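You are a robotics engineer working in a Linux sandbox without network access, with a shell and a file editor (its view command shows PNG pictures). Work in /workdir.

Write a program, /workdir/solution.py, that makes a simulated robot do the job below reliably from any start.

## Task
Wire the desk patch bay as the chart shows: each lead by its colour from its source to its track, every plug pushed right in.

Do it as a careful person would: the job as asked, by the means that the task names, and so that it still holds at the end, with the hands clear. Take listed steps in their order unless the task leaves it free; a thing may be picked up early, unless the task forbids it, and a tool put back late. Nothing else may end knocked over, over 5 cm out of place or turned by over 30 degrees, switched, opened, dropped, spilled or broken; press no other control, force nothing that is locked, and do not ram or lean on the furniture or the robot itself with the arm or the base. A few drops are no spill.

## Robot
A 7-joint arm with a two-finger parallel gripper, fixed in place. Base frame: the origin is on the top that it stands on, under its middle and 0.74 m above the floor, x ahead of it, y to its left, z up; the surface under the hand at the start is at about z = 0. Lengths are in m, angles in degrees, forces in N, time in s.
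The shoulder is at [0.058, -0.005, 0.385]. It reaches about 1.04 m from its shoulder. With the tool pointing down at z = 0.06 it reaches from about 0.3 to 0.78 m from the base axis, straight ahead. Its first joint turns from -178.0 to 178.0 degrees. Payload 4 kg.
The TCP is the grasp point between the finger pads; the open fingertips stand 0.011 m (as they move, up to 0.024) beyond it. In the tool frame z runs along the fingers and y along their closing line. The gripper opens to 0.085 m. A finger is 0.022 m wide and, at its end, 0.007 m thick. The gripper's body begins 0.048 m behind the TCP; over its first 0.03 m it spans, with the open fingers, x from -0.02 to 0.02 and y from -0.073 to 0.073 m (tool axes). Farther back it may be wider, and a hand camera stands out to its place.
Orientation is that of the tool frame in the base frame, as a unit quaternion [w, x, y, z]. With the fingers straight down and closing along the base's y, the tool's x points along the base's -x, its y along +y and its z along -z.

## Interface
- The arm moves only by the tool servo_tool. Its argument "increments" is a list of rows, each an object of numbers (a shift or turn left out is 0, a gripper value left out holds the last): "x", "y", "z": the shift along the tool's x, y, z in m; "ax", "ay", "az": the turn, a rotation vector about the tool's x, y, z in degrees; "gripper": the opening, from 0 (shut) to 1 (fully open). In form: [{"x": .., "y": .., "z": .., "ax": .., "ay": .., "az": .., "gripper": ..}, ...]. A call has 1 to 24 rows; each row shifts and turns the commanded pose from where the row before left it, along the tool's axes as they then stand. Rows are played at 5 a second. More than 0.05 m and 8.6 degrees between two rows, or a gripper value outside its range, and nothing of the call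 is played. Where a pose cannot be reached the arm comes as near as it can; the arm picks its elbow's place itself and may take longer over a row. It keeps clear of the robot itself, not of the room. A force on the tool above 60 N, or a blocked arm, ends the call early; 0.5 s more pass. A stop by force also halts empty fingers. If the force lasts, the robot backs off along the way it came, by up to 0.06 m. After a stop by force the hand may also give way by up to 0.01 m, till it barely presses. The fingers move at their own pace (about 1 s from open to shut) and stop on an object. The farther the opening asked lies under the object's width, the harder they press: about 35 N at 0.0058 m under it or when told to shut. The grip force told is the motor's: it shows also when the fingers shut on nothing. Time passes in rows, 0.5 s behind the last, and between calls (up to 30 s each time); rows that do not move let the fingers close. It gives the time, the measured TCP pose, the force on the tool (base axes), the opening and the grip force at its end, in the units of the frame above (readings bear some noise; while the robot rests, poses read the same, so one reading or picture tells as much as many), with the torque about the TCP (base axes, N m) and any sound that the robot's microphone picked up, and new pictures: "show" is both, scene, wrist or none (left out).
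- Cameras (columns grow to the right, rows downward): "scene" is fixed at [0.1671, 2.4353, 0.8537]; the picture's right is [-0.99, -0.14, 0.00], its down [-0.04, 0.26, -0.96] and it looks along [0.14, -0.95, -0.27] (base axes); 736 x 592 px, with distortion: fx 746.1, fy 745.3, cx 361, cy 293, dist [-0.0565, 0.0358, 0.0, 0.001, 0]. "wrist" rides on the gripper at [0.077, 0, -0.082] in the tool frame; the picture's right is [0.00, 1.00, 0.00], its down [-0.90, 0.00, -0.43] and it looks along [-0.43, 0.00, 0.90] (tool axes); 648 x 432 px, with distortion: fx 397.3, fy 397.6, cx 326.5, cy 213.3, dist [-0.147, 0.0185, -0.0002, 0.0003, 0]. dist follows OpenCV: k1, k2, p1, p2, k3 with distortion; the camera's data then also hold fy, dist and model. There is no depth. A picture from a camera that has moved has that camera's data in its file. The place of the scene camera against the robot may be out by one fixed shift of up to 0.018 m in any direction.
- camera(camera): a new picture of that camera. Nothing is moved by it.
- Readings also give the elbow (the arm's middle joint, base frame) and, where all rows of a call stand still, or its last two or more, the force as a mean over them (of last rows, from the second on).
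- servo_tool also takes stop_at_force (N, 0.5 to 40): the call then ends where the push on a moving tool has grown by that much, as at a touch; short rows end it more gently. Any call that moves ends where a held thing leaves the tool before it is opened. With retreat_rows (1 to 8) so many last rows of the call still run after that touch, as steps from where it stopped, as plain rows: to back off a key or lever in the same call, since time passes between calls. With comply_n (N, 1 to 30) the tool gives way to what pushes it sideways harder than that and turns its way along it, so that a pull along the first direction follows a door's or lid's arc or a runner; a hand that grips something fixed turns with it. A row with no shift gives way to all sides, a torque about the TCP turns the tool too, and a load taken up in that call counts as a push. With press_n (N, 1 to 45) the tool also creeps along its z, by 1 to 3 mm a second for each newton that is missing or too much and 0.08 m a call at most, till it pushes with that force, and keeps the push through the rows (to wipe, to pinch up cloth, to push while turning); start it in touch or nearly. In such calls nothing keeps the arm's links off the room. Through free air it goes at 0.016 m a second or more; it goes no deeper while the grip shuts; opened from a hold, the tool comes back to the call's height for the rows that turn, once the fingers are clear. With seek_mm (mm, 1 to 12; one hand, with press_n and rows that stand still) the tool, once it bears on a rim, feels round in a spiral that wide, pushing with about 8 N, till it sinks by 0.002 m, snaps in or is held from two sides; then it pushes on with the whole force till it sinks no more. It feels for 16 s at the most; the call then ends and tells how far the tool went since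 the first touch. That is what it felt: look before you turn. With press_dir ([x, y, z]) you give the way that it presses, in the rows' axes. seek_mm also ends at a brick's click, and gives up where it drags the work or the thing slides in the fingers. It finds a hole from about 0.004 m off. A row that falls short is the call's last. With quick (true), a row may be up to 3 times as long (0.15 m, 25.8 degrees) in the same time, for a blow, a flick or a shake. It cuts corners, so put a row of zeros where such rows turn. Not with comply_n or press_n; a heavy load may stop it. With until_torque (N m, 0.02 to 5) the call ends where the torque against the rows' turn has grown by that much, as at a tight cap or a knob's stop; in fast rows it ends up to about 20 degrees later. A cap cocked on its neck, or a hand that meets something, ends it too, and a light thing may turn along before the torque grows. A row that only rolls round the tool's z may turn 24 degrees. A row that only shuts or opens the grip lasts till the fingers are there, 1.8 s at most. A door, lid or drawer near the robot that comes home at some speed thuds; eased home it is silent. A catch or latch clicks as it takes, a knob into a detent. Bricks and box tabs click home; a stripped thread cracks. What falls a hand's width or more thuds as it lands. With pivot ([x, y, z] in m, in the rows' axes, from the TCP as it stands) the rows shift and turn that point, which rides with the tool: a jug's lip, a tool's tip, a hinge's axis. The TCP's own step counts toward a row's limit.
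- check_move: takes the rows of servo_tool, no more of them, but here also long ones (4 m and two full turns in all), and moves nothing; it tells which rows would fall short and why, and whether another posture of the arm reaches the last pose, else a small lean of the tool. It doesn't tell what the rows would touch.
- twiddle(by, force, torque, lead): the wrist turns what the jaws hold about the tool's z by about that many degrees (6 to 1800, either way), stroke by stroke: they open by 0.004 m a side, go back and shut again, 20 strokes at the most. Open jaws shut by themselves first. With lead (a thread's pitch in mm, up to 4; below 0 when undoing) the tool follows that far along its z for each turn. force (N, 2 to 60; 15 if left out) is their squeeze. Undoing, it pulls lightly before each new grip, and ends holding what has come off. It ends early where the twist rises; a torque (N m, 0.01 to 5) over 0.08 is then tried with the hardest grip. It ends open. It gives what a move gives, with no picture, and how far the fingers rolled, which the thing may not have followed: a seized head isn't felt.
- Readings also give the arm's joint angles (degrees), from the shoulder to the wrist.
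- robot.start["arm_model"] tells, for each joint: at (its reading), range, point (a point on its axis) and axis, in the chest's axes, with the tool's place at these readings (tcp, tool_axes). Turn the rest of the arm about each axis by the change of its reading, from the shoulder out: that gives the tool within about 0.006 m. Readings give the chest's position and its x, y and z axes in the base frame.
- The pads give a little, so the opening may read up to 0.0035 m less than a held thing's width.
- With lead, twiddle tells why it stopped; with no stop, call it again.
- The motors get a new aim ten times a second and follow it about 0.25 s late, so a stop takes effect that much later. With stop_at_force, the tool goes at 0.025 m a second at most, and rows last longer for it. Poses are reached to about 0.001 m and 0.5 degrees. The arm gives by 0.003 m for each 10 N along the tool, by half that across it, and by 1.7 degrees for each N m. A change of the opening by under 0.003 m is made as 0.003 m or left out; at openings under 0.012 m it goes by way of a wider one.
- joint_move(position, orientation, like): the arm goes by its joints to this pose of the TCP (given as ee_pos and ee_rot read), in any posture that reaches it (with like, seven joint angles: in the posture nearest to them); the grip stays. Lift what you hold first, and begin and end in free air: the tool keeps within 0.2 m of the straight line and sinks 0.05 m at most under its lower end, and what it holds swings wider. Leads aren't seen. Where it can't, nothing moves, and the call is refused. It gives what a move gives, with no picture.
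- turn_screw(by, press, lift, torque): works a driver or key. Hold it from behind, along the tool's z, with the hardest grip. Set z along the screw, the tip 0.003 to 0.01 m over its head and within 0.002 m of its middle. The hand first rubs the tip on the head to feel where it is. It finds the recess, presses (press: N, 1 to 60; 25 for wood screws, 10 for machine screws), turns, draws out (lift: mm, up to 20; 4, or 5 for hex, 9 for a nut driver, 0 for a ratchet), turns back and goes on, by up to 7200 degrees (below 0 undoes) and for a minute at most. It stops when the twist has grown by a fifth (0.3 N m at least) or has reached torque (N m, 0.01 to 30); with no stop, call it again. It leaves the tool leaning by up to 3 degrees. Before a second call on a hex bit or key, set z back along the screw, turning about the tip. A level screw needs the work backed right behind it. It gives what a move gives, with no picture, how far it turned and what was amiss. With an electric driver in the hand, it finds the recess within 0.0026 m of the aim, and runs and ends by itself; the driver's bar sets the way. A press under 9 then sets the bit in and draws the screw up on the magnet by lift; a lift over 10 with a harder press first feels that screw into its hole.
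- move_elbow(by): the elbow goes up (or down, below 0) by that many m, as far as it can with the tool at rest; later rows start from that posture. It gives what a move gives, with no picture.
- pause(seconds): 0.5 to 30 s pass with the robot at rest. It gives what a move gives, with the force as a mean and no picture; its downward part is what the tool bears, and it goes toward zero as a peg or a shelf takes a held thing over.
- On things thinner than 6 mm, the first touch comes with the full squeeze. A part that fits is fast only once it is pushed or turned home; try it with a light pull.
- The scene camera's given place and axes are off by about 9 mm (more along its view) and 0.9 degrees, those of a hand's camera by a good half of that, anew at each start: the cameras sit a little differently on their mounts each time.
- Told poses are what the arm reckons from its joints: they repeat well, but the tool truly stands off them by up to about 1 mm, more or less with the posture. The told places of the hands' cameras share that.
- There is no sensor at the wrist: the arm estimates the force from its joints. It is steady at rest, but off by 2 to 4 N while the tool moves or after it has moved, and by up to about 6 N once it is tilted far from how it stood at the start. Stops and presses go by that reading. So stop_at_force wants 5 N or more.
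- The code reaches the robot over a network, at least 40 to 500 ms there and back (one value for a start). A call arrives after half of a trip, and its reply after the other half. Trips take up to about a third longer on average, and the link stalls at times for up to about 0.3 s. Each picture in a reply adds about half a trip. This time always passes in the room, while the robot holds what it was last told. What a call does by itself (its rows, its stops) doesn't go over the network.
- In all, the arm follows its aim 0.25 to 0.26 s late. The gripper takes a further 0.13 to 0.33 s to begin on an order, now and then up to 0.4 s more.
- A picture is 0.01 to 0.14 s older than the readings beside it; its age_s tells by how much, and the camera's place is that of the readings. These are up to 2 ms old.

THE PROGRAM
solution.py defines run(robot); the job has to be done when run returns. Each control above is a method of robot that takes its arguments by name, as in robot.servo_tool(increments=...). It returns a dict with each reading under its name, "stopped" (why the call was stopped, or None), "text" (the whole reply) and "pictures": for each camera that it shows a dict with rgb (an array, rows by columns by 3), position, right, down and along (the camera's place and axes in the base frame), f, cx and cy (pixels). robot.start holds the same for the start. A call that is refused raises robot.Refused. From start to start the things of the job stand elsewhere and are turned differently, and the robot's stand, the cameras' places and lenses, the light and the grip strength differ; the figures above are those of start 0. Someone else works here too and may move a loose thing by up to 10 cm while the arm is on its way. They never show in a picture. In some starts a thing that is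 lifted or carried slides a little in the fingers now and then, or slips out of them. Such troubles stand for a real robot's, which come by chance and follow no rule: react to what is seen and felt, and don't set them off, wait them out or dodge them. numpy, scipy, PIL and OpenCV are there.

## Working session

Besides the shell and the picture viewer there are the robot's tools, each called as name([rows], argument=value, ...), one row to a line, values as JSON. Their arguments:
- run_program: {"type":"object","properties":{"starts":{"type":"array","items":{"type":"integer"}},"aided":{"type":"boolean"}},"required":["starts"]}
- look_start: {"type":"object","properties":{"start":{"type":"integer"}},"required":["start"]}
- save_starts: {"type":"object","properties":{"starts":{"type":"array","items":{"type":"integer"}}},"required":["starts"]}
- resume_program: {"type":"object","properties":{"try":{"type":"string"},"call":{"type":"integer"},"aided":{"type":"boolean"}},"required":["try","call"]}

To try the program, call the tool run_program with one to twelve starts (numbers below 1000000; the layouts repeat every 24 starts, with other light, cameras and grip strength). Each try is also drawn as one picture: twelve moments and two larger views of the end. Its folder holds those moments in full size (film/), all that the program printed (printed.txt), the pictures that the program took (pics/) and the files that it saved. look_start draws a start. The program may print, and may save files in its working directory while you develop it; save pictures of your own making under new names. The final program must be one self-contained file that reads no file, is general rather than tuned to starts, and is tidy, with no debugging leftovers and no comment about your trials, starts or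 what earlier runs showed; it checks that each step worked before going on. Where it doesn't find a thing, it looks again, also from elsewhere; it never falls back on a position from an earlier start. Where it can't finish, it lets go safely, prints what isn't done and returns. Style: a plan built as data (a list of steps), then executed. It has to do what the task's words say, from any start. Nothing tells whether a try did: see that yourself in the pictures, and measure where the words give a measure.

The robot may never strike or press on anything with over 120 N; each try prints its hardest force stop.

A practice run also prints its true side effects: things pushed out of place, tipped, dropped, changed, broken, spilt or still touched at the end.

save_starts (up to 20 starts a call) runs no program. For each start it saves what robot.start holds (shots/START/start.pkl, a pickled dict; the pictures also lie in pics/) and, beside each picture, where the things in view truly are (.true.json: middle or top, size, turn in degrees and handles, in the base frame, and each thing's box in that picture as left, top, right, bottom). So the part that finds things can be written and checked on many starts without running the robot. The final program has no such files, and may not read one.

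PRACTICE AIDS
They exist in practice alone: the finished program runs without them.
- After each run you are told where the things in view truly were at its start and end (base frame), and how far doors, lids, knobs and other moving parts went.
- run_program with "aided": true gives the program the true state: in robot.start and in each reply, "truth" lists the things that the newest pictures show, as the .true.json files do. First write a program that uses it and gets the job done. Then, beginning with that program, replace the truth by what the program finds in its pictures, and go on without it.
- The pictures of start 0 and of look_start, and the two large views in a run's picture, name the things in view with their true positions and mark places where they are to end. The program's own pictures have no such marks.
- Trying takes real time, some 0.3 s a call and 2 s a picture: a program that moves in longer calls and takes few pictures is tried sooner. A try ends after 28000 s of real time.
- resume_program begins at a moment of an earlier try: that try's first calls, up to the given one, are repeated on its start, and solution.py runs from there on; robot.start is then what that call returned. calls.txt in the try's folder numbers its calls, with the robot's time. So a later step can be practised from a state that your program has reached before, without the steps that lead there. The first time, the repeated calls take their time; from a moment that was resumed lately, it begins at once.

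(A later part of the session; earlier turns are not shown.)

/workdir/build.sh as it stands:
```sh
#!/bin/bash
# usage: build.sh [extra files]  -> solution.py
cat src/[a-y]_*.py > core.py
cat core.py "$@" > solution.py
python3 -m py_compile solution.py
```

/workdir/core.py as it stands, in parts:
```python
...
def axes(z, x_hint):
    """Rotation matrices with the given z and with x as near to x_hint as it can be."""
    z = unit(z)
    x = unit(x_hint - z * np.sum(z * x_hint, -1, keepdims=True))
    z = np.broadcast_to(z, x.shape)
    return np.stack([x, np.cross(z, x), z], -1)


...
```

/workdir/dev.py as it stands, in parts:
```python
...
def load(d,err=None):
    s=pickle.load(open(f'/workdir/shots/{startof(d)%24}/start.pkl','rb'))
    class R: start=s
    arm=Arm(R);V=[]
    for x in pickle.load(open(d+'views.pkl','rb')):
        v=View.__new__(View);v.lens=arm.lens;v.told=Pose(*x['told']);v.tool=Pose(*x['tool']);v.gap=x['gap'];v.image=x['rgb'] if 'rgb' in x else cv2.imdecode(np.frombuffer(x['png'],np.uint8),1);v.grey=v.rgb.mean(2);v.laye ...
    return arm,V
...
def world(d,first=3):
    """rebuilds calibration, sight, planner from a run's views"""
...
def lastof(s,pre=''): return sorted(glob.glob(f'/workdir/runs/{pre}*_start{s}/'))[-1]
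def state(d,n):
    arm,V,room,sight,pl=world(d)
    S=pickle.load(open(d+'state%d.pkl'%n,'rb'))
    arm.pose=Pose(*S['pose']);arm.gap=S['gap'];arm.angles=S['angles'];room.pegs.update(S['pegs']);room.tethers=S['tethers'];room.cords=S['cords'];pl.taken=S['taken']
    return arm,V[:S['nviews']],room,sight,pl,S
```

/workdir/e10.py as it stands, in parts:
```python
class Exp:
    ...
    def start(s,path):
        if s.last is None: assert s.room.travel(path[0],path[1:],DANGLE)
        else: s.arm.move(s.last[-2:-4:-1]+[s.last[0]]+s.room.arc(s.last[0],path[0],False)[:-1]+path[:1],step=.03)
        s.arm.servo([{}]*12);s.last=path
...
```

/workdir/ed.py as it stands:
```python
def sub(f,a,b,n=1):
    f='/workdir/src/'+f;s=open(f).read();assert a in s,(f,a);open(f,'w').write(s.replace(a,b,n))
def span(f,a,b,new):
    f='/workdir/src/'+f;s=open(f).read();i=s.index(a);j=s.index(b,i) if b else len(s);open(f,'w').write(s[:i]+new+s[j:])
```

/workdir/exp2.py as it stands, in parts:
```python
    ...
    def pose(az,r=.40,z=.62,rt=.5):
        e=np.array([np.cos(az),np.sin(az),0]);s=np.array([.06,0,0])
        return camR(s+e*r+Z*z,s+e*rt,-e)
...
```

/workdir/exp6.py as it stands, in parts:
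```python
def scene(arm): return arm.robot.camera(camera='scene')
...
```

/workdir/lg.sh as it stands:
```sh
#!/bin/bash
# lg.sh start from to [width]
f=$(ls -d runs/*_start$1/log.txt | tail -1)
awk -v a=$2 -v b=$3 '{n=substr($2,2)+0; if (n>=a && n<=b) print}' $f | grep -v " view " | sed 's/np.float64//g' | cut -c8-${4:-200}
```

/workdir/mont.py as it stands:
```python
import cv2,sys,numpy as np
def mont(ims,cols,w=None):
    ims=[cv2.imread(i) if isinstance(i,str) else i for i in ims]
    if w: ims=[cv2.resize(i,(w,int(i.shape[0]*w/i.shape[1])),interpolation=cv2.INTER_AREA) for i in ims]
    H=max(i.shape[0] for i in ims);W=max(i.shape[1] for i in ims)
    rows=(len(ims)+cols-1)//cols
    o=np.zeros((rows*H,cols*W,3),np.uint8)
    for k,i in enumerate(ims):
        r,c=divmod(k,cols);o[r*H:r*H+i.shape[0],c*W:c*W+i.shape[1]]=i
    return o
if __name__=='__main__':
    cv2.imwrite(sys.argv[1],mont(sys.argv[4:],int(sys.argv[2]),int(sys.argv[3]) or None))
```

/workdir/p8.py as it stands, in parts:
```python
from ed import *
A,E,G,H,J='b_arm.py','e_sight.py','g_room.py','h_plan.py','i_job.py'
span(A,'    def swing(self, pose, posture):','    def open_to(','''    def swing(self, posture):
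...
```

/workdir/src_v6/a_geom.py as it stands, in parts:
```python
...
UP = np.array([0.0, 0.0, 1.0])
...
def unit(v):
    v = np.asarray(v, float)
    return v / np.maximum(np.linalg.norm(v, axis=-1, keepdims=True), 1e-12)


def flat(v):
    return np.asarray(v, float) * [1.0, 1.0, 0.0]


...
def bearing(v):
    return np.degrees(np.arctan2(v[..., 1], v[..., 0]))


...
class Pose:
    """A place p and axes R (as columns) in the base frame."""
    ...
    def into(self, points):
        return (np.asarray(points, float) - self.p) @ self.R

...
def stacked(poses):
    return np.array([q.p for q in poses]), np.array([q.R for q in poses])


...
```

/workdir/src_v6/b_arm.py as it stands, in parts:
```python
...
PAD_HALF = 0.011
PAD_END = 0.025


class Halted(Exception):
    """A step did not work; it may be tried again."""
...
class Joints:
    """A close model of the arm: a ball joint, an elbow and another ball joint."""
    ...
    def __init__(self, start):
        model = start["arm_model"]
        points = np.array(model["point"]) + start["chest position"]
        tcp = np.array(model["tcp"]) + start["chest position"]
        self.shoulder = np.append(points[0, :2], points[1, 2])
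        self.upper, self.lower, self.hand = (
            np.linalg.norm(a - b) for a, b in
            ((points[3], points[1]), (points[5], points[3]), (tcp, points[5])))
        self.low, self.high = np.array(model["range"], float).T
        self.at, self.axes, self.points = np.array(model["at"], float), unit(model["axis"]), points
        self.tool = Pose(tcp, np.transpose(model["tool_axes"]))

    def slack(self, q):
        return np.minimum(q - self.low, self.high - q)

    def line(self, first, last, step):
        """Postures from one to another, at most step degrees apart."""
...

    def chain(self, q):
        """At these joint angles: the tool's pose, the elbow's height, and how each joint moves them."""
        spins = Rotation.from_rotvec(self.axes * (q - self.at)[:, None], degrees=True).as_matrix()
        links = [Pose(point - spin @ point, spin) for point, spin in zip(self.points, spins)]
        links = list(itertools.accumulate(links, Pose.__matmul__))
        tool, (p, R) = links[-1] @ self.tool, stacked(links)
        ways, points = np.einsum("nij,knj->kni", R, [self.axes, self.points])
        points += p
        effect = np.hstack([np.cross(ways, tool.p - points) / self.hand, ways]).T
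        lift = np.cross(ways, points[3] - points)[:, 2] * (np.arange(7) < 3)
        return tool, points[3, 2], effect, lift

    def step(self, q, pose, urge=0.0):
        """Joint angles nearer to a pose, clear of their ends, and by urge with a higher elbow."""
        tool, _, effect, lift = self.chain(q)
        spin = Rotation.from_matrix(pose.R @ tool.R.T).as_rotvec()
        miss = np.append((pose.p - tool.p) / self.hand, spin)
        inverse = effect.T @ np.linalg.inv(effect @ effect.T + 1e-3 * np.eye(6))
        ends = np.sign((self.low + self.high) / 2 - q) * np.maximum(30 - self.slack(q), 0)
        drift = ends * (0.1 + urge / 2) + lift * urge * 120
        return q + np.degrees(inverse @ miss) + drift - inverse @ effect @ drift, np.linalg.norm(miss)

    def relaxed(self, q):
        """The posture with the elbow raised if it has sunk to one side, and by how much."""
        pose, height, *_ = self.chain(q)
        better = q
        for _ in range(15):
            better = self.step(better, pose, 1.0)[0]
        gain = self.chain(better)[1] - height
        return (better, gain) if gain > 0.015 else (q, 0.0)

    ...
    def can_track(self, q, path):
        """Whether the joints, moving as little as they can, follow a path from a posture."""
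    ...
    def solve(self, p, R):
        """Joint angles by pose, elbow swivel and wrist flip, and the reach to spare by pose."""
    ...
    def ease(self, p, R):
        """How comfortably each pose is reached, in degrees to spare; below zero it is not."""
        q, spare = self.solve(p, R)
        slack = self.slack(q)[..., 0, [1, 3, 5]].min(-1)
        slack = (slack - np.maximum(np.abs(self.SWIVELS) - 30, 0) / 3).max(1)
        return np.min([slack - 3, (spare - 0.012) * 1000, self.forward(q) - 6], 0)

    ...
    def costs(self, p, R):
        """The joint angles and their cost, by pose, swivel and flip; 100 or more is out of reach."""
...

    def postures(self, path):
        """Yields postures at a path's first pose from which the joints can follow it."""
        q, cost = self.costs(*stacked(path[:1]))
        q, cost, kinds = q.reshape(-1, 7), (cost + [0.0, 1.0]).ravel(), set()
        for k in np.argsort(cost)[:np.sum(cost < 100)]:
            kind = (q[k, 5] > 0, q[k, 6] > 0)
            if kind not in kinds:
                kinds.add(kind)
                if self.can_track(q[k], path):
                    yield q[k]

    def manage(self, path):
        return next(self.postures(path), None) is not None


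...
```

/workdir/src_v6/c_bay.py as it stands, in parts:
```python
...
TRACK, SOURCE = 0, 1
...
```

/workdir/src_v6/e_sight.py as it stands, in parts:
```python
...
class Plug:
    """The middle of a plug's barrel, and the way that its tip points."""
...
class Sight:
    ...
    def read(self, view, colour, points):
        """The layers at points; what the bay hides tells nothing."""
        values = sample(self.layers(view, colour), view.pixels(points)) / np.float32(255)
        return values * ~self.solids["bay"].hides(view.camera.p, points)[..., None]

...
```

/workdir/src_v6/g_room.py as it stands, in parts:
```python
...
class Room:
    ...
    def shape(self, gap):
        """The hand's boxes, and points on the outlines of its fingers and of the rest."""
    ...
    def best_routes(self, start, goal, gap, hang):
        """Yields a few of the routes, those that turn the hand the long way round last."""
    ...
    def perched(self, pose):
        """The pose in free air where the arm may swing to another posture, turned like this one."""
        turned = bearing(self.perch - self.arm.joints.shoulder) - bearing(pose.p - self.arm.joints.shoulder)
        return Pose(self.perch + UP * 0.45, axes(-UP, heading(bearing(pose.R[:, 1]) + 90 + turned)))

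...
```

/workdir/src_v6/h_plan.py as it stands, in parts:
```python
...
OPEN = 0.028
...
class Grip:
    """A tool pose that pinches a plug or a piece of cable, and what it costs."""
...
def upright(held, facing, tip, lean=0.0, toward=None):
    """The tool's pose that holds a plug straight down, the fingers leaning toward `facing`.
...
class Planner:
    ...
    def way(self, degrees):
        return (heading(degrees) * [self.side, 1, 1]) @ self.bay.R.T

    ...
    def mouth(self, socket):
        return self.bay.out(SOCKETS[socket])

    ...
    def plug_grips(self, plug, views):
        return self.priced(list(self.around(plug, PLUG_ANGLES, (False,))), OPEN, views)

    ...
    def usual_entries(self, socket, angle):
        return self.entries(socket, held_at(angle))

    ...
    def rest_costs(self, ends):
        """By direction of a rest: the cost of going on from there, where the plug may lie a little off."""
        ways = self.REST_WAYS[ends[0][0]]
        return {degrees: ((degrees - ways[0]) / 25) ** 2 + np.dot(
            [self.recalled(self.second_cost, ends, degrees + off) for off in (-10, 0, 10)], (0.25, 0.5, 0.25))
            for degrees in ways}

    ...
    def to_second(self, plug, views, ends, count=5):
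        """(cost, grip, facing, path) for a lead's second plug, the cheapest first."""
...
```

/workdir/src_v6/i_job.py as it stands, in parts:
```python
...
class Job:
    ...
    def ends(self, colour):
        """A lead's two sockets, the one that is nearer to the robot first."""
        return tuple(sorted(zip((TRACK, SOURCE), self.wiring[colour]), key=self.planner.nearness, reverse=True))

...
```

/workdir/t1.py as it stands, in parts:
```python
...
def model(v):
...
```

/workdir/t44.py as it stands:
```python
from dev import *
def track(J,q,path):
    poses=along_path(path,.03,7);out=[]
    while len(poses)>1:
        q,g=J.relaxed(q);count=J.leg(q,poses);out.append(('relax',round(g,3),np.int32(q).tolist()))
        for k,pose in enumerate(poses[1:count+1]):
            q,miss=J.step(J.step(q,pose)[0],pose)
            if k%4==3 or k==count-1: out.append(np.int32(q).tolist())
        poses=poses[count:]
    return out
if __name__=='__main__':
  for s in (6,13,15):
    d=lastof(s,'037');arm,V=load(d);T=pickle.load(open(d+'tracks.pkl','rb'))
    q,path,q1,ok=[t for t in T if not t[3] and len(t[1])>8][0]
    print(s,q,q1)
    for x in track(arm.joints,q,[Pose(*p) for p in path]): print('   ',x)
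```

```bash
cd /workdir && cat > t45.py <<'P'
from dev import *
M=np.array([-.055,.188,0])
def pts(J,q):
    spins = Rotation.from_rotvec(J.axes * (q - J.at)[:, None], degrees=True).as_matrix()
    links = list(itertools.accumulate([Pose(p - s @ p, s) for p, s in zip(J.points, spins)], Pose.__matmul__))
    return links[3].out(J.points[3]),links[5].out(J.points[5])
def room(J,e,w):
    P=np.concatenate([np.linspace(J.shoulder,e,6),np.linspace(e,w,8)]);d=np.linalg.norm(flat(P)-M,axis=1);return d.min(),d.argmin()
def swivel(J,e,w):
    line=unit(w-J.shoulder);ab=unit(UP-line*line[2]);v=e-J.shoulder;return np.degrees(np.arctan2(v@np.cross(line,ab),v@ab))
out=[]
for s in (12,13,15,14,16):
    try: d=lastof(s,'037');arm,V=load(d);T=pickle.load(open(d+'tracks.pkl','rb'))
    except Exception as e: continue
    J=arm.joints
    for q,path,q1,ok in T:
        e,w=pts(J,q1);r,k=room(J,e,w)
        if r<.125: out.append((round(r,3),int(k),s,int(swivel(J,e,w)),int(bearing(w-J.shoulder)),round(np.linalg.norm(flat(w-J.shoulder)),2),round(e[2],2),ok))
for o in sorted(out)[:100:3]: print(*o)
print(len(out))
P
./build.sh trace.py; python3 t45.py; grep -h "check:" runs/037_start1[235]/log.txt | sed 's/.*check://' | sed 's/[0-9]\+/N/g' | sort | uniq -c | sort -rn | head -5; ./ev.sh 12 13 | cut -c1-250
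```

```text
0.042 4 15 20 132 0.38 0.69 True
0.049 3 12 -21 93 0.49 0.59 True
0.05 3 12 6 111 0.65 0.63 True
0.05 3 15 -8 102 0.54 0.64 True
0.051 3 12 -21 93 0.49 0.59 True
0.051 3 12 22 122 0.59 0.64 True
0.051 3 13 -15 98 0.56 0.66 True
0.051 3 15 -14 95 0.36 0.62 True
0.052 3 12 -10 98 0.32 0.61 True
0.052 3 15 -14 95 0.36 0.62 True
0.052 3 15 -8 102 0.54 0.59 True
0.053 3 12 -10 98 0.32 0.6 True
0.053 3 15 -16 96 0.55 0.64 True
0.054 3 15 -18 94 0.5 0.58 True
0.054 10 15 43 138 0.3 0.68 True
0.056 3 15 -18 98 0.64 0.58 True
0.057 3 13 20 121 0.44 0.54 True
0.058 3 13 -26 81 0.35 0.66 True
0.058 3 15 -18 93 0.51 0.57 True
0.059 3 12 22 127 0.48 0.67 True
0.059 3 15 -19 95 0.55 0.54 True
0.059 3 15 25 114 0.7 0.51 True
0.06 3 13 -21 90 0.5 0.6 True
0.061 3 13 -21 90 0.5 0.61 True
0.062 3 12 -90 62 0.42 0.61 False
0.062 3 13 -12 98 0.52 0.52 True
0.062 3 15 -17 95 0.55 0.55 True
0.062 4 15 31 135 0.47 0.71 True
0.063 3 15 -17 94 0.51 0.55 True
0.063 3 15 7 108 0.69 0.55 True
0.064 4 13 9 115 0.35 0.71 True
0.065 3 12 51 124 0.66 0.47 True
0.066 3 12 26 126 0.54 0.67 True
0.067 3 12 15 113 0.6 0.47 True
367
     17  would fall short: row N, N, N, N, N, N (row N: the arm would meet the robot's body; short by N.N m and N.N 
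     14  would fall short: row N (row N: the arm would meet the robot's body; short by N.N m and N.N degrees; anoth
     11  would fall short: row N, N, N, N, N (row N: the arm would meet the robot's body; short by N.N m and N.N deg
      7  would fall short: row N, N (row N: the arm would meet the robot's body; short by N.N m and N.N degrees; ano
      6  would fall short: row N, N, N, N, N, N (row N: the arm would meet the robot's body; short by N.N m and N.N d
== runs/037_start12/log.txt
#50 fir yellow: J p11.4 p0.4 J
#234 sec yellow: r200D284h336 J p0.0
#294 fir red: fetch p10.0 p0.0
#408 sec red: r231D241h217 [#422 the fingers came down on something]
#426 sec red: r234D241h214 seek p4.2 p4.2 comb seek p4.0 comb p0.4 J
#558 fir blue: J [#627 there is no way to the blue lead's first socket]
#644 fir blue: J [#702 there is no way to the blue lead's first socket] J
#807 fir blue: J fetch fetch J [#1117 the fingers shut to 4.4 mm]
#1121 fir blue: [#1147 the fingers shut to 5.3 mm]
#1156 fir green: fetch c17 [#1190 the fingers shut to 3.5 mm]
#1194 fir green: fetch c19 p0.2
#1306 sec green: r209D243h211 p10.6 p0.0
#1369 fir orange: [#1402 the fingers came down on something]
#1406 fir orange: fetch fetch [#1478 the fingers came down on something]
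#1482 fir orange: fetch J p11.6 p0.2 J
#1635 sec orange: r154D262h250 straighten r160D271h262 p0.0
#1710 fir white: p0.2
#1771 sec white: r178D216h176 straighten r240D243h222 straighten r232D235h209 J straighten [#1885 the second white plug can't be gripped]
#1889 sec white: r233D245h222 straighten r228D234h211 J p4.4 p0.2 J
#2029 fir blue: J p10.6 p0.2 J
#2174 sec blue: r169D258h286 [#2209 the fingers came down on something]
#2213 sec blue: r168D237h279 p1.0 p0.0 J
== runs/037_start13/log.txt
#59 fir yellow: fetch J p-0.4 J
#273 sec yellow: r196D244h301 straighten J r195D265h317 J p0.2
#388 fir red: fetch seek p10.2 p-0.2
#504 sec red: r229D233h204 [#530 the arm fell short of its way] seek
#536 sec red: J r157D169h113 p18.6 p-0.4 J
#629 fir blue: J [#689 there is no way to the blue lead's first socket]
#704 fir blue: J p-0.2
#793 sec blue: r101D271h132 seek p-0.4 J
#853 fir green: p10.2 p-0.2
#928 sec green: r75D295h358 seek p4.8 p0.0
#1008 fir orange: fetch J [#1135 there is no way to the orange lead's first socket]
#1572 fir orange: J p0.4
#1654 sec orange: r211D259h268 STOP#1689(the arm was blocked (arm near the robot) STOP#1691(the arm was blocked (arm near the robot) p12.8 p0.2
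#1722 fir white: J p7.0 p0.2
#1798 sec white: r251D238h229 straighten r238D234h217 straighten r238D234h216 straighten [#1864 the second white plug can't be gripped]
#1868 sec white: r238D243h228 straighten r237D234h218 straighten r238D244h228 straighten [#1941 the second white plug can't be gripped]
#1945 sec white: r242D234h216 straighten r235D244h227 straighten r241D253h240 straighten [#2009 the second white plug can't be gripped]
#2013 sec white: r231D235h216 straighten r235D244h226 straighten J r237D254h241 straighten [#2086 the second white plug can't be gripped]
#2090 sec white: r232D235h215 straighten J r234D244h228 straighten r235D254h239 straighten c5 c5 c7 c15 [#2169 the second white plug can't be gripped]
#2173 sec white: r214D217h193 straighten r235D234h219 J straighten J r233D264h253 straighten c5 c5 c9 c15 [#2278 the second white plug can't be gripped]
#2282 sec white: r193D204h179 straighten c9 r233D231h228 p-0.2
```

```bash
cd /workdir && cat > t46.py <<'P'
from dev import *
exec(open('t45.py').read().split('out=[]')[0])
im=np.full((300,1200,3),255,np.uint8)
for s in (12,13,15,14,16):
    try: d=lastof(s,'037');arm,V=load(d);T=pickle.load(open(d+'tracks.pkl','rb'))
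    except Exception as e: continue
    J=arm.joints
    for q,path,q1,ok in T:
        e,w=pts(J,q1)
        for p in np.concatenate([np.linspace(J.shoulder,e,40),np.linspace(e,w,30)]):
            k=int((p[2]-.42)//.1)
            x,y=int(150+(p[0]+.055)*700),int(150-(p[1]-.188)*700)
            if 0<=k<4 and 0<=x<300 and 0<=y<300: cv2.circle(im,(k*300+x,y),1,(0,0,0) if ok else (0,0,255),-1)
for k in range(4): cv2.circle(im,(k*300+150,150),35,(255,0,0),1);cv2.line(im,(k*300,0),(k*300,300),(0,150,0))
sc=cv2.imread(sorted(glob.glob('shots/13/pics/*scene.png'))[0])
cv2.imwrite('v/a.png',np.vstack([im,cv2.copyMakeBorder(sc,0,0,0,1200-sc.shape[1],0)]))
P
python3 t46.py; ./lg.sh 13 1798 1830 200 | head -40
```

```text
#1798 > second_end white 
#1801 plugs white ['Plug([0.0615 0.3923 0.0067] [-0.76  0.65 -0.01] 0.68)err [-1.6 -1.  -0.4] tilt 89/90']
#1804 plugs white ['Plug([0.0628 0.3923 0.0079] [-0.75  0.66  0.07] 0.81)err [-0.2 -0.8  1.8] tilt 94/90', 'Plug([ 0.1305 -0.0873  0.1341] [-0.38 -0.9  -0.23] 0.43)err [-152.1 -358.1   79.3] ti
#1804 found white (-0.010 -0.247 0.008 h229) r251 D238
#1804 to second [(16.5, 35, 265, 0.25), (17.2, 35, 255, 0.25), (18.8, 35, 245, 0.25)] 17.2s
#1804 > take white Grip( a35 c5.3 Plug([0.0628 0.3923 0.0079] [-0.75  0.66  0.07] 1.00)) [V233, V234] [Pose([0.087 0.374 0.062] z[-0.65  0.57 -0.51]), Pose([0.168 0.325 0.21 ] z[ 0.  0. -1.]), 
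#1804 travel failed Pose([0.1   0.36  0.078] z[-0.65  0.57 -0.51])
#1804 > take white Grip( a35 c5.3 Plug([0.0628 0.3923 0.0079] [-0.75  0.66  0.07] 1.00)) [V233, V234] [Pose([0.087 0.374 0.062] z[-0.65  0.57 -0.51]), Pose([0.168 0.325 0.21 ] z[ 0.  0. -1.]), 
#1804 travel failed Pose([0.1   0.36  0.078] z[-0.65  0.57 -0.51])
#1804 > take white Grip( a35 c5.3 Plug([0.0628 0.3923 0.0079] [-0.75  0.66  0.07] 1.00)) [V233, V234] [Pose([0.087 0.374 0.062] z[-0.65  0.57 -0.51]), Pose([0.168 0.325 0.21 ] z[ 0.  0. -1.]), 
#1804 travel failed Pose([0.1   0.36  0.078] z[-0.65  0.57 -0.51])
#1804 > straighten white Plug([0.0628 0.3923 0.0079] [-0.75  0.66  0.07] 0.81) [V233, V234] 
#1804 traced [('22222222222222222221222', 98)]
#1804 any grips 1 [Grip( a120 c0.0 Plug([0.0628 0.3923 0.0079] [-0.75  0.66  0.07] 1.00)), Grip( a135 c0.4 Plug([0.0628 0.3923 0.0079] [-0.75  0.66  0.07] 1.00)), Grip( a135f c1.1 Plug([0.0628 
#1804 > take white Grip( a120 c0.0 Plug([0.0628 0.3923 0.0079] [-0.75  0.66  0.07] 1.00)) [V233, V234] [Pose([0.066 0.391 0.068] z[ 0.33 -0.29 -0.9 ]), Pose([0.107 0.366 0.08 ] z[ 0.33 -0.29 -0
#1809 checked Plug([0.0632 0.3921 0.0076] [-0.77  0.63 -0.06] 0.83) err [-0.1 -1.3 -0.1] tilt 86/90
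#1811 checked Plug([0.0638 0.3912 0.0109] [-0.66  0.6   0.44] 0.50) err [ 1.8 -2.6  9.2] tilt 116/90
#1823 plugs white ['Plug([0.0866 0.3978 0.0068] [-0.58  0.81 -0.02] 0.80)err [ 1.7 -4.5 -0.4] tilt 88/88']
#1826 plugs white ['Plug([0.0843 0.4011 0.0084] [-0.6   0.79 -0.1 ] 0.80)err [-0.9 -1.4  0.2] tilt 84/88']
#1826 found white (-0.019 -0.225 0.008 h217) r238 D234
#1826 to second [] 20.4s
#1826 > straighten white Plug([0.0843 0.4011 0.0084] [-0.6   0.79 -0.1 ] 0.80) [V237, V238] 
#1829 traced [('33333333333332222222233', 129)]
#1829 any grips 1 [Grip( a120 c2.1 Plug([0.0843 0.4011 0.0084] [-0.6   0.79 -0.1 ] 1.00)), Grip( a105 c2.3 Plug([0.0843 0.4011 0.0084] [-0.6   0.79 -0.1 ] 1.00)), Grip( a135f c3.5 Plug([0.0843 
#1829 > take white Grip( a120 c2.1 Plug([0.0843 0.4011 0.0084] [-0.6   0.79 -0.1 ] 1.00)) [V237, V238, V239] [Pose([0.086 0.403 0.067] z[ 0.35 -0.47 -0.81]), Pose([0.117 0.38  0.08 ] z[ 0.35 -0
#1829 travel failed Pose([0.065 0.426 0.091] z[ 0.35 -0.47 -0.81])
#1829 > take white Grip( a105 c2.3 Plug([0.0843 0.4011 0.0084] [-0.6   0.79 -0.1 ] 1.00)) [V237, V238, V239] [Pose([0.091 0.397 0.067] z[ 0.21 -0.28 -0.93]), Pose([0.116 0.379 0.08 ] z[ 0.21 -0
```

View /workdir/v/a.png

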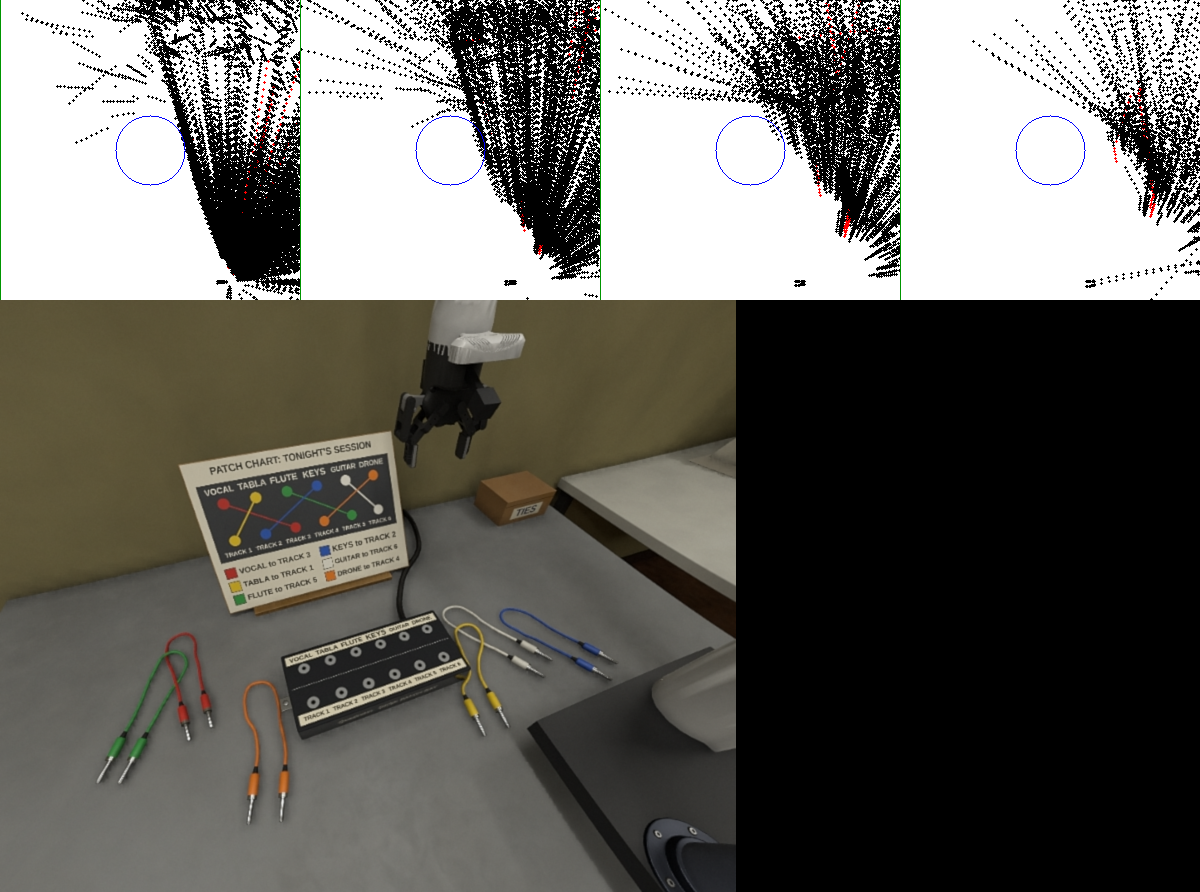

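```bash
cd /workdir && sed -n 41,60p dev.py; cat > t47.py <<'P'
from dev import *
from t44 import track
d=lastof(13,'037');W=state(d,1864);arm,V,room,sight,pl=W[:5]
J=arm.joints;ends=((0,5),(1,4)) if pl.side>0 else ((0,0),(1,1))
plug=Plug([0.0628,0.3923,0.0066],[-0.75,0.66,0.0])
plans=pl.to_second(plug,(),ends)
print([(round(p[0],1),p[1].angle) for p in plans],arm.angles,arm.pose.p)
_,g,f,path=plans[0];then=[g.pose,*path,path[-1]+UP*-.04]
print('postures at before',[np.int32(q) for q in J.postures([g.before,*then])],[np.int32(q) for q in J.postures([g.before,g.pose,*path])])
print('ease',J.ease(*stacked([g.before,g.pose])))
R=list(room.best_routes(arm.pose,g.before,OPEN,0));print(len(R),[J.can_track(arm.angles,[arm.pose,*r]) for r in R],[J.can_track(arm.angles,[arm.pose,*r,*then]) for r in R])
perch=room.perched(g.before);R=list(room.best_routes(perch,g.before,OPEN,0));print(len(R),[len(list(J.postures([perch,*r]))) for r in R],[len(list(J.postures([perch,*r,*then]))) for r in R])
for q in J.postures([perch,*R[0]]):
    print(track(J,q,[perch,*R[0]])[-1],track(J,q,[perch,*R[0],*then])[-12:])
print(pl.rest_costs(ends))
P
python3 t47.py
```

```text
    return arm,V[:S['nviews']],room,sight,pl,S
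[(np.float64(15.6), 35), (np.float64(16.2), 35), (np.float64(17.7), 30), (np.float64(17.9), 35), (np.float64(18.5), 30)] [ 87.7  38.8 -16.3 107.3  24.5  50.7  16.7] [0.0507 0.3742 0.1632]
postures at before [array([  0,  85, -53, 130,  82,   5,  31], dtype=int32)] [array([  0,  85, -53, 130,  82,   5,  31], dtype=int32)]
ease [11.886  16.3568]
4 [False, False, False, False] [False, False, False, False]
6 [1, 1, 1, 0, 0, 0] [0, 0, 0, 0, 0, 0]
[40, 65, 0, 130, 87, -53, 18] [[92, 35, 58, 105, 144, -59, -162], ('relax', 0.0, [92, 35, 58, 105, 144, -59, -162]), [95, 40, 70, 107, 137, -62, -176], ('relax', np.float64(0.018), [92, 36, 63, 107, 142, -58, -181]), [103, 41, 79, 111, 136, -57, -191], ('relax', 0.0, [103, 41, 79, 111, 136, -57, -191]), [80, 50, 69, 100, 128, -75, -180], ('relax', np.float64(0.04), [75, 42, 55, 100, 137, -67, -188]), [61, 57, 51, 88, 129, -83, -181], ('relax', np.float64(0.026), [55, 52, 39, 88, 137, -77, -186]), [52, 62, 39, 83, 131, -86, -182], ('relax', 0.0, [52, 62, 39, 83, 131, -86, -182])]
{245: np.float64(19.116341698685886), 235: np.float64(14.122402157259678), 255: np.float64(29.707731226877396), 265: np.float64(35.64), 275: np.float64(36.44)}
```

```bash
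cd /workdir && cat > t48.py <<'P'
# second plugs as they were found in runs: is there a plan that the arm can get to?
from dev import *
import re,sys
from multiprocessing import Pool
def cases(d,only):
    out=[];st=sorted(int(re.search(r'state(\d+)',f)[1]) for f in glob.glob(d+'state*.pkl'));c=None
    for l in open(d+'log.txt'):
        m=re.search(r'#(\d+) > (first|second)_end (\w+)',l)
        if m: c=m[2]=='second' and (int(m[1]),m[3])
        m=re.search(r"plugs \w+ \['Plug\(\[(.*?)\] \[(.*?)\]",l)
        if m: P=[np.array(m[k].split(),float) for k in (1,2)]
        m=re.search(r'found .* h(\d+)\) r(\d+) D(\d+)',l)
        if m and c: out.append((max(n for n in st if n<=c[0]),c[1],P,'r%sD%sh%s'%(m[2],m[3],m[1])));c=None
    return out
def one(a):
    d,only=a;o=[];seen=set()
    arm,V,room,sight,pl=world(d);del V
    for n,c,P,tag in cases(d,only):
        S=pickle.load(open(d+'state%d.pkl'%n,'rb'));ends=tuple(sorted(zip((TRACK,SOURCE),S['wiring'][c]),key=pl.nearness,reverse=True))
        name='TS'[ends[0][0]]+str(ends[0][1] if pl.side>0 else 5-ends[0][1])
        if (only and name not in only) or name in seen: continue
        seen.add(name)
        room.pegs.clear();room.pegs.update(S['pegs']);room.tethers=S['tethers'];room.cords=S['cords'];pl.taken=S['taken'];pl.known.clear()
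        t=time.time();plans=pl.to_second(Plug(*P),(),ends);t=time.time()-t;r=[]
        for cost,g,f,path in plans[:3]:
            then=[g.pose,*path,path[-1]+UP*-.04];perch=room.perched(g.before)
            ok=any(True for route in room.best_routes(perch,g.before,OPEN,0) for q in arm.joints.postures([perch,*route,*then]))
            r.append('%.0f/a%d/f%d%s'%(cost,g.angle,bearing(f@pl.bay.R*[pl.side,1,1])%360,'' if ok else '!X'))
        o.append('%s %s %s %s %.0fs'%(d.split('/')[-2],name,tag,' '.join(r),t))
    return o
if __name__=='__main__':
    D=[d for r in ('035','037') for d in sorted(glob.glob(f'/workdir/runs/{r}_start*/')) if os.path.exists(d+'views.pkl')]
    for o in Pool(2).imap(one,[(d,sys.argv[1:]) for d in D]): print(*o,sep='\n',flush=True)
P
cat > p13.py <<'P'
from ed import *
span('b_arm.py','    def postures(self, path):','    def manage(','''    def postures(self, path):
        """Yields postures at a path's first pose, the elbow well up, from which the joints can follow it."""
        q, cost = (part[0] for part in self.costs(*stacked(path[:1])))
        cost = cost + [0.0, 1.0] + (self.SWIVELS[:, None] / 15) ** 2
        for flip in np.argsort(cost.min(0)):
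            best = cost[:, flip].argmin()
            if cost[best, flip] < 100 and self.can_track(q[best, flip], path):
                yield q[best, flip]

''')
P
timeout 280 python3 t48.py T5 > o1.txt; python3 p13.py; ./build.sh trace.py; timeout 280 python3 t48.py T5 > o2.txt; paste -d'|' o1.txt <(cut -d' ' -f4- o2.txt)
```

```text
035_start0 T5 r245D258h244 4/a30/f260!X 4/a30/f250!X 5/a30/f240!X 20s| 20s
035_start1 T5 r114D267h243 15/a50/f260 16/a50/f255 18/a50/f280 3s|15/a50/f260 16/a50/f255 18/a50/f280 3s
035_start10 T5 r235D230h214  15s| 13s
035_start2 T5 r235D243h229 19/a30/f270!X 19/a30/f260!X 19/a35/f270!X 3s| 18s
035_start7 T5 r159D196h176 31/a45/f270!X 31/a45/f260!X 32/a45/f285!X 3s|31/a45/f270!X 31/a45/f260!X 32/a45/f285!X 4s
035_start8 T5 r235D251h227  0s| 0s
037_start12 T5 r178D216h176  0s| 0s
037_start13 T5 r251D238h229 16/a35/f265!X 17/a35/f255!X 19/a35/f245!X 15s| 17s
037_start15 T5 r216D242h214  19s| 19s
037_start18 T5 r245D258h238  0s| 0s
037_start6 T5 r232D269h250 4/a40/f270 4/a40/f280 5/a45/f280 9s|4/a40/f270 4/a40/f280 4/a45/f270 9s
037_start9 T5 r240D265h229 7/a30/f265!X 8/a30/f255!X 9/a30/f245!X 10s|7/a30/f265!X 8/a30/f255!X 9/a30/f245!X 10s
```

```bash
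cd /workdir && cat > t49.py <<'P'
from t48 import *
def setup(d,only='T5'):
    arm,V,room,sight,pl=world(d)
    for n,c,P,tag in cases(d,None):
        S=pickle.load(open(d+'state%d.pkl'%n,'rb'));ends=tuple(sorted(zip((TRACK,SOURCE),S['wiring'][c]),key=pl.nearness,reverse=True))
        if 'TS'[ends[0][0]]+str(ends[0][1] if pl.side>0 else 5-ends[0][1])==only: break
    room.pegs.update(S['pegs']);room.tethers=S['tethers'];room.cords=S['cords'];pl.taken=S['taken']
    return arm,room,pl,ends,Plug(*P),tag
if __name__=='__main__':
  for s,r in ((0,'035'),(10,'035'),(2,'035'),(8,'035'),(13,'037'),(18,'037')):
    arm,room,pl,ends,plug,tag=setup(lastof(s,r));J=arm.joints
    print('==',s,tag,'shoulder',np.round(pl.bay.into(J.shoulder)*[pl.side,1,1],2),'hand',J.hand)
    G=pl.plug_grips(plug,());print('grips',[(g.angle,round(g.cost,1)) for g in G])
    for a in (30,40,50,55):
        e=pl.usual_entries(ends[1],a);print(' entry',a,[(k,round(float(v),1)) for k,v in sorted(e.items(),key=lambda x:x[1])[:12:3]],end='')
        g=Grip(plug,UP,a,.0057);q,_=J.solve(*stacked([g.pose]));f=min(e,key=e.get);q2,_=J.solve(*stacked([upright(g.held,pl.way(float(f)),pl.mouth(ends[1]))]))
        print(np.int32(q[0,6,0]),np.int32(q2[0,6,0]))
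P
python3 t49.py
```

```text
== 0 r245D258h244 shoulder [ 0.42 -0.21  0.34] hand 0.30950003231017603
grips [(35, np.float64(0.5)), (30, np.float64(1.2)), (50, np.float64(2.4)), (40, np.float64(2.4)), (45, np.float64(3.1)), (55, np.float64(3.6))]
 entry 30 [(260, 0.3), (265, 0.6), (270, 1.3), (195, 1.8)][ -36   71    0  127  -94   51 -154] [-51  51   0  93 -24  56 -31]
 entry 40 [(260, 0.2), (270, 0.6), (275, 1.0), (285, 2.7)][ -30   66    0  131 -103   45 -154] [-54  56   0  87 -27  65 -27]
 entry 50 [(260, 1.0), (265, 1.3), (280, 1.9), (240, 101.1)][ -22   60    0  133 -111   38 -156] [-57  62   0  80 -29  74 -25]
 entry 55 [(235, 101.3), (220, 101.5), (210, 101.7), (195, 102.0)][ -18   58    0  134 -115   35 -157] [-65  59   0  96 -45  63 -23]
== 10 r235D230h214 shoulder [ 0.41 -0.26  0.34] hand 0.30950008077543373
grips [(50, np.float64(0.9)), (55, np.float64(0.9)), (45, np.float64(1.1)), (40, np.float64(1.9)), (35, np.float64(3.3)), (30, np.float64(6.7))]
 entry 30 [(270, 0.2), (260, 0.8), (250, 1.8), (240, 2.8)][ 43  75   0 125 113  62 156] [53 56  0 79 17 68 26]
 entry 40 [(270, 0.0), (260, 0.3), (285, 1.3), (290, 2.4)][ 37  68   0 128 120  53 160] [55 63  0 69 20 79 24]
 entry 50 [(260, 0.8), (275, 1.0), (250, 1.7), (180, 5.4)][ 30  61   0 128 125  42 166] [61 68  0 67 27 85 26]
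 entry 55 [(235, 102.8), (240, 103.1), (215, 104.0), (200, 104.8)][ 26  59   0 127 126  36 171] [69 64  0 84 42 72 26]
== 2 r235D243h229 shoulder [ 0.38 -0.26  0.34] hand 0.3095000646203487
grips [(30, np.float64(7.3)), (35, np.float64(7.4)), (40, np.float64(10.1)), (45, np.float64(13.2)), (50, np.float64(16.5)), (55, np.float64(19.5))]
 entry 30 [(80, 0.0), (260, 0.0), (275, 0.0), (100, 0.1)][  7  76   0 125  93  55 154] [-23  43   0 123 -76  29 -28]
 entry 40 [(260, 0.0), (275, 0.0), (285, 0.3), (75, 0.5)][  0  69   0 129 103  49 153] [17 60  0 78 23 73 25]
 entry 50 [(260, 0.8), (265, 1.0), (270, 1.1), (290, 1.5)][ -7  63   0 132 112  42 155] [19 67  0 69 25 84 23]
 entry 55 [(185, 101.3), (225, 101.3), (220, 101.3), (215, 101.4)][-11  60   0 133 116  37 157] [ 37  58   0 128  97  52  -8]
== 8 r235D251h227 shoulder [ 0.34 -0.27  0.34] hand 0.3095010500789942
grips []
 entry 30 [(275, 0.4), (265, 0.8), (255, 1.6), (295, 2.4)][ -15   76    0  136 -100   49 -136] [-13  53   0  88 -13  63 -18]
 entry 40 [(270, 0.0), (280, 0.4), (255, 1.4), (250, 2.2)][  -7   71    0  141 -113   47 -134] [-16  58   0  81 -16  72 -18]
 entry 50 [(260, 0.9), (280, 0.9), (255, 1.5), (180, 9.4)][   2   65    0  144 -125   45 -135] [-22  62   0  77 -22  78 -20]
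 entry 55 [(240, 103.4), (305, 103.8), (230, 104.7), (220, 106.1)][   7   62    0  145 -130   43 -136] [-29  61   0  87 -33  72 -22]
== 13 r251D238h229 shoulder [ 0.38 -0.25  0.34] hand 0.3095002584813137
grips [(40, np.float64(3.2)), (45, np.float64(5.1)), (35, np.float64(5.2)), (50, np.float64(7.2)), (55, np.float64(9.9))]
 entry 30 [(260, 1.5), (270, 2.4), (245, 3.3), (180, 4.9)][  40   80    0  121  -93   62 -155] [ 31  54   0  88 -22  63 -26]
 entry 40 [(265, 0.5), (255, 1.2), (245, 2.6), (180, 5.0)][  47   72    0  127 -103   54 -155] [ 29  62   0  76 -22  78 -22]
 entry 50 [(260, 1.4), (250, 2.2), (180, 4.6), (270, 101.6)][  55   65    0  130 -112   45 -158] [ 25  69   0  69 -27  87 -22]
 entry 55 [(235, 103.0), (245, 103.5), (215, 104.4), (210, 104.6)][  60   61    0  130 -116   40 -161] [ 15  67   0  85 -42  76 -21]
== 18 r245D258h238 shoulder [ 0.38 -0.26  0.34] hand 0.30950003231017603
grips []
 entry 30 [(270, 0.2), (275, 0.6), (250, 1.5), (240, 2.7)][ 10  78   0 125  81  52 152] [12 56  0 82 17 67 23]
 entry 40 [(270, 0.0), (260, 0.2), (250, 1.2), (290, 2.1)][  4  72   0 131  94  46 148] [14 63  0 72 19 80 21]
 entry 50 [(260, 0.9), (275, 1.1), (250, 1.5), (180, 5.9)][ -4  66   0 136 108  41 145] [19 68  0 68 26 86 23]
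 entry 55 [(235, 102.3), (225, 102.7), (215, 103.6), (200, 104.6)][ -9  63   0 137 114  38 144] [29 65  0 84 40 74 23]
```

```bash
cd /workdir && cat > p14.py <<'P'
from ed import *
span('b_arm.py','    def chain(self, q):','    def relaxed(','''    def chain(self, q):
        """At these joint angles: the tool's pose, the elbow's place, and how each joint moves them."""
        turns = np.radians(q - self.at)[:, None, None]
        links = np.eye(4) + np.sin(turns) * self.twists + (1 - np.cos(turns)) * (self.twists @ self.twists)
        links = np.array(list(itertools.accumulate(links, np.matmul)))
        p, R = links[:, :3, 3], links[:, :3, :3]
        tool = Pose(p[-1], R[-1]) @ self.tool
        ways, points = (R @ self.axes[..., None])[..., 0], (R @ self.points[..., None])[..., 0] + p
        spins = R @ self.twists[:, :3, :3] @ R.transpose(0, 2, 1)
        moves = spins @ np.stack([tool.p - points, points[3] - points], -1)
        return tool, points[3], np.hstack([moves[..., 0] / self.hand, ways]).T, moves[:, 2, 1] * (np.arange(7) < 3)

    def step(self, q, pose, urge=0.0):
        """Joint angles nearer to a pose, clear of their ends, and by urge with a higher elbow."""
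        tool, _, effect, lift = self.chain(q)
        miss = np.append((pose.p - tool.p) / self.hand, cv2.Rodrigues(pose.R @ tool.R.T)[0])
        inverse = np.linalg.solve(effect @ effect.T + 1e-3 * np.eye(6), effect).T
        ends = np.sign((self.low + self.high) / 2 - q) * np.maximum(30 - self.slack(q), 0)
        drift = ends * (0.1 + urge / 2) + lift * urge * 120
        return q + np.degrees(inverse @ miss) + drift - inverse @ (effect @ drift), np.linalg.norm(miss)

''')
sub('b_arm.py','''        self.tool = Pose(tcp, np.transpose(model["tool_axes"]))
''','''        self.tool = Pose(tcp, np.transpose(model["tool_axes"]))
        self.twists = np.zeros((7, 4, 4))
        self.twists[:, :3, :3] = np.cross(np.eye(3), self.axes[:, None])
        self.twists[:, :3, 3] = np.cross(points, self.axes)
        self.mast = MAST + flat(start["chest position"])
''')
sub('b_arm.py','''        pose, height, *_ = self.chain(q)''','''        pose, elbow, *_ = self.chain(q)''')
sub('b_arm.py','''gain = self.chain(better)[1] - height''','''gain = self.chain(better)[1][2] - elbow[2]''')
sub('b_arm.py','''PAD_END = 0.025
''','''PAD_END = 0.025
# The pole that stands on the robot's plate, from its chest.
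MAST = np.array([-0.055, 0.188, 0.0])
''')
P
cp core.py core_old.py; python3 p14.py; ./build.sh trace.py; cat > t50.py <<'P'
import core,core_old,pickle,time,numpy as np
s=pickle.load(open('shots/0/start.pkl','rb'))
A,B=core.Joints(s),core_old.Joints(s);q=np.array([10,30,-20,90,40,50,-100.])
a,b=A.chain(q),B.chain(q);print(np.abs(a[0].p-b[0].p).max(),np.abs(a[0].R-b[0].R).max(),a[1][2]-b[1],np.abs(a[2]-b[2]).max(),np.abs(a[3]-b[3]).max())
g=A.chain(q+3)[0]
for J in (A,B):
    t=time.time()
    for _ in range(1000): r=J.step(q,g,1.)
    print(time.time()-t,r)
P
python3 t50.py
cat > t51.py <<'P'
from t49 import *
def one(a):
    s,r,name=a
    arm,room,pl,ends,plug,tag=setup(lastof(s,r),name);room.tethers={};o=['== %d %s'%(s,name)]
    for skew in (-20,0,25):
        row=[]
        for D in range(205,290,15):
            plug=Plug(flat(pl.mouth(ends[0]))+pl.way(float(D))*.22+UP*.0065,pl.way(float(D+skew)));P=pl.to_second(plug,(),ends,1)
            if P:
                cost,g,f,path=P[0];then=[g.pose,*path,path[-1]+UP*-.04];perch=room.perched(g.before)
                ok=any(True for route in room.best_routes(perch,g.before,OPEN,0) for q in arm.joints.postures([perch,*route,*then]))
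            row.append(('%.0f/a%d%s'%(cost,g.angle,'' if ok else '!') if P else '-').ljust(8))
        o.append('%+3d '%skew+' '.join(row))
    return o
if __name__=='__main__':
    print('    '+' '.join(str(D).ljust(8) for D in range(205,290,15)))
    for o in Pool(2).imap(one,[(s,r,sys.argv[1]) for s,r in ((0,'035'),(10,'035'),(2,'035'),(8,'035'),(13,'037'),(18,'037'),(12,'037'),(7,'035'))]): print(*o,sep='\n',flush=True)
P
timeout 500 python3 t51.py T5
```

```text
1.1102230246251565e-16 2.220446049250313e-16 0.0 5.551115123125783e-16 5.551115123125783e-17
0.09486961364746094 (array([ 12.68744391,  32.52175161, -17.21434331,  92.92092563,
        42.59292225,  53.34287358, -96.27879854]), np.float64(0.2716976003306352))
0.2193598747253418 (array([ 12.68744391,  32.52175161, -17.21434331,  92.92092563,
        42.59292225,  53.34287358, -96.27879854]), np.float64(0.2716976003306345))
    205      220      235      250      265      280     
== 0 T5
-20 -        13/a30!  -        -        -        4/a40   
 +0 -        -        8/a45    2/a45    3/a40    3/a40   
+25 -        25/a50   20/a50   9/a50    3/a50    3/a45   
== 10 T5
-20 -        -        -        -        -        4/a40   
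 +0 -        -        11/a40   3/a45    2/a40    3/a40   
+25 -        14/a50   10/a50   4/a50    2/a45    2/a45   
== 2 T5
-20 -        7/a35    -        -        6/a30!   4/a40!  
 +0 -        3/a45!   -        -        8/a35!   4/a40!  
+25 -        -        7/a45!   10/a35!  11/a30!  10/a35! 
== 8 T5
-20 -        -        -        -        7/a50    4/a40   
 +0 -        9/a45!   -        3/a50    2/a40    3/a40   
+25 -        13/a50   4/a50    2/a45    3/a45    3/a45   
== 13 T5
-20 -        -        9/a35    12/a45   -        -       
 +0 -        -        9/a40!   12/a40!  -        -       
+25 -        24/a50   18/a50!  23/a50!  18/a45!  -       
== 18 T5
-20 -        -        -        -        5/a40!   4/a40!  
 +0 -        -        -        -        8/a40!   3/a40!  
+25 -        5/a50!   9/a45!   18/a45   14/a40!  8/a40!  
== 12 T5
-20 -        7/a45!   7/a45    7/a45    -        -       
 +0 -        -        9/a45    9/a50    -        -       
+25 -        20/a50   16/a50   14/a50   24/a35   -       
== 7 T5
-20 -        10/a45!  9/a40!   10/a35!  8/a40!   7/a40!  
 +0 -        -        10/a40!  11/a40!  14/a40!  7/a45!  
+25 -        17/a50!  12/a50   17/a50   20/a45   11/a45! 
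```

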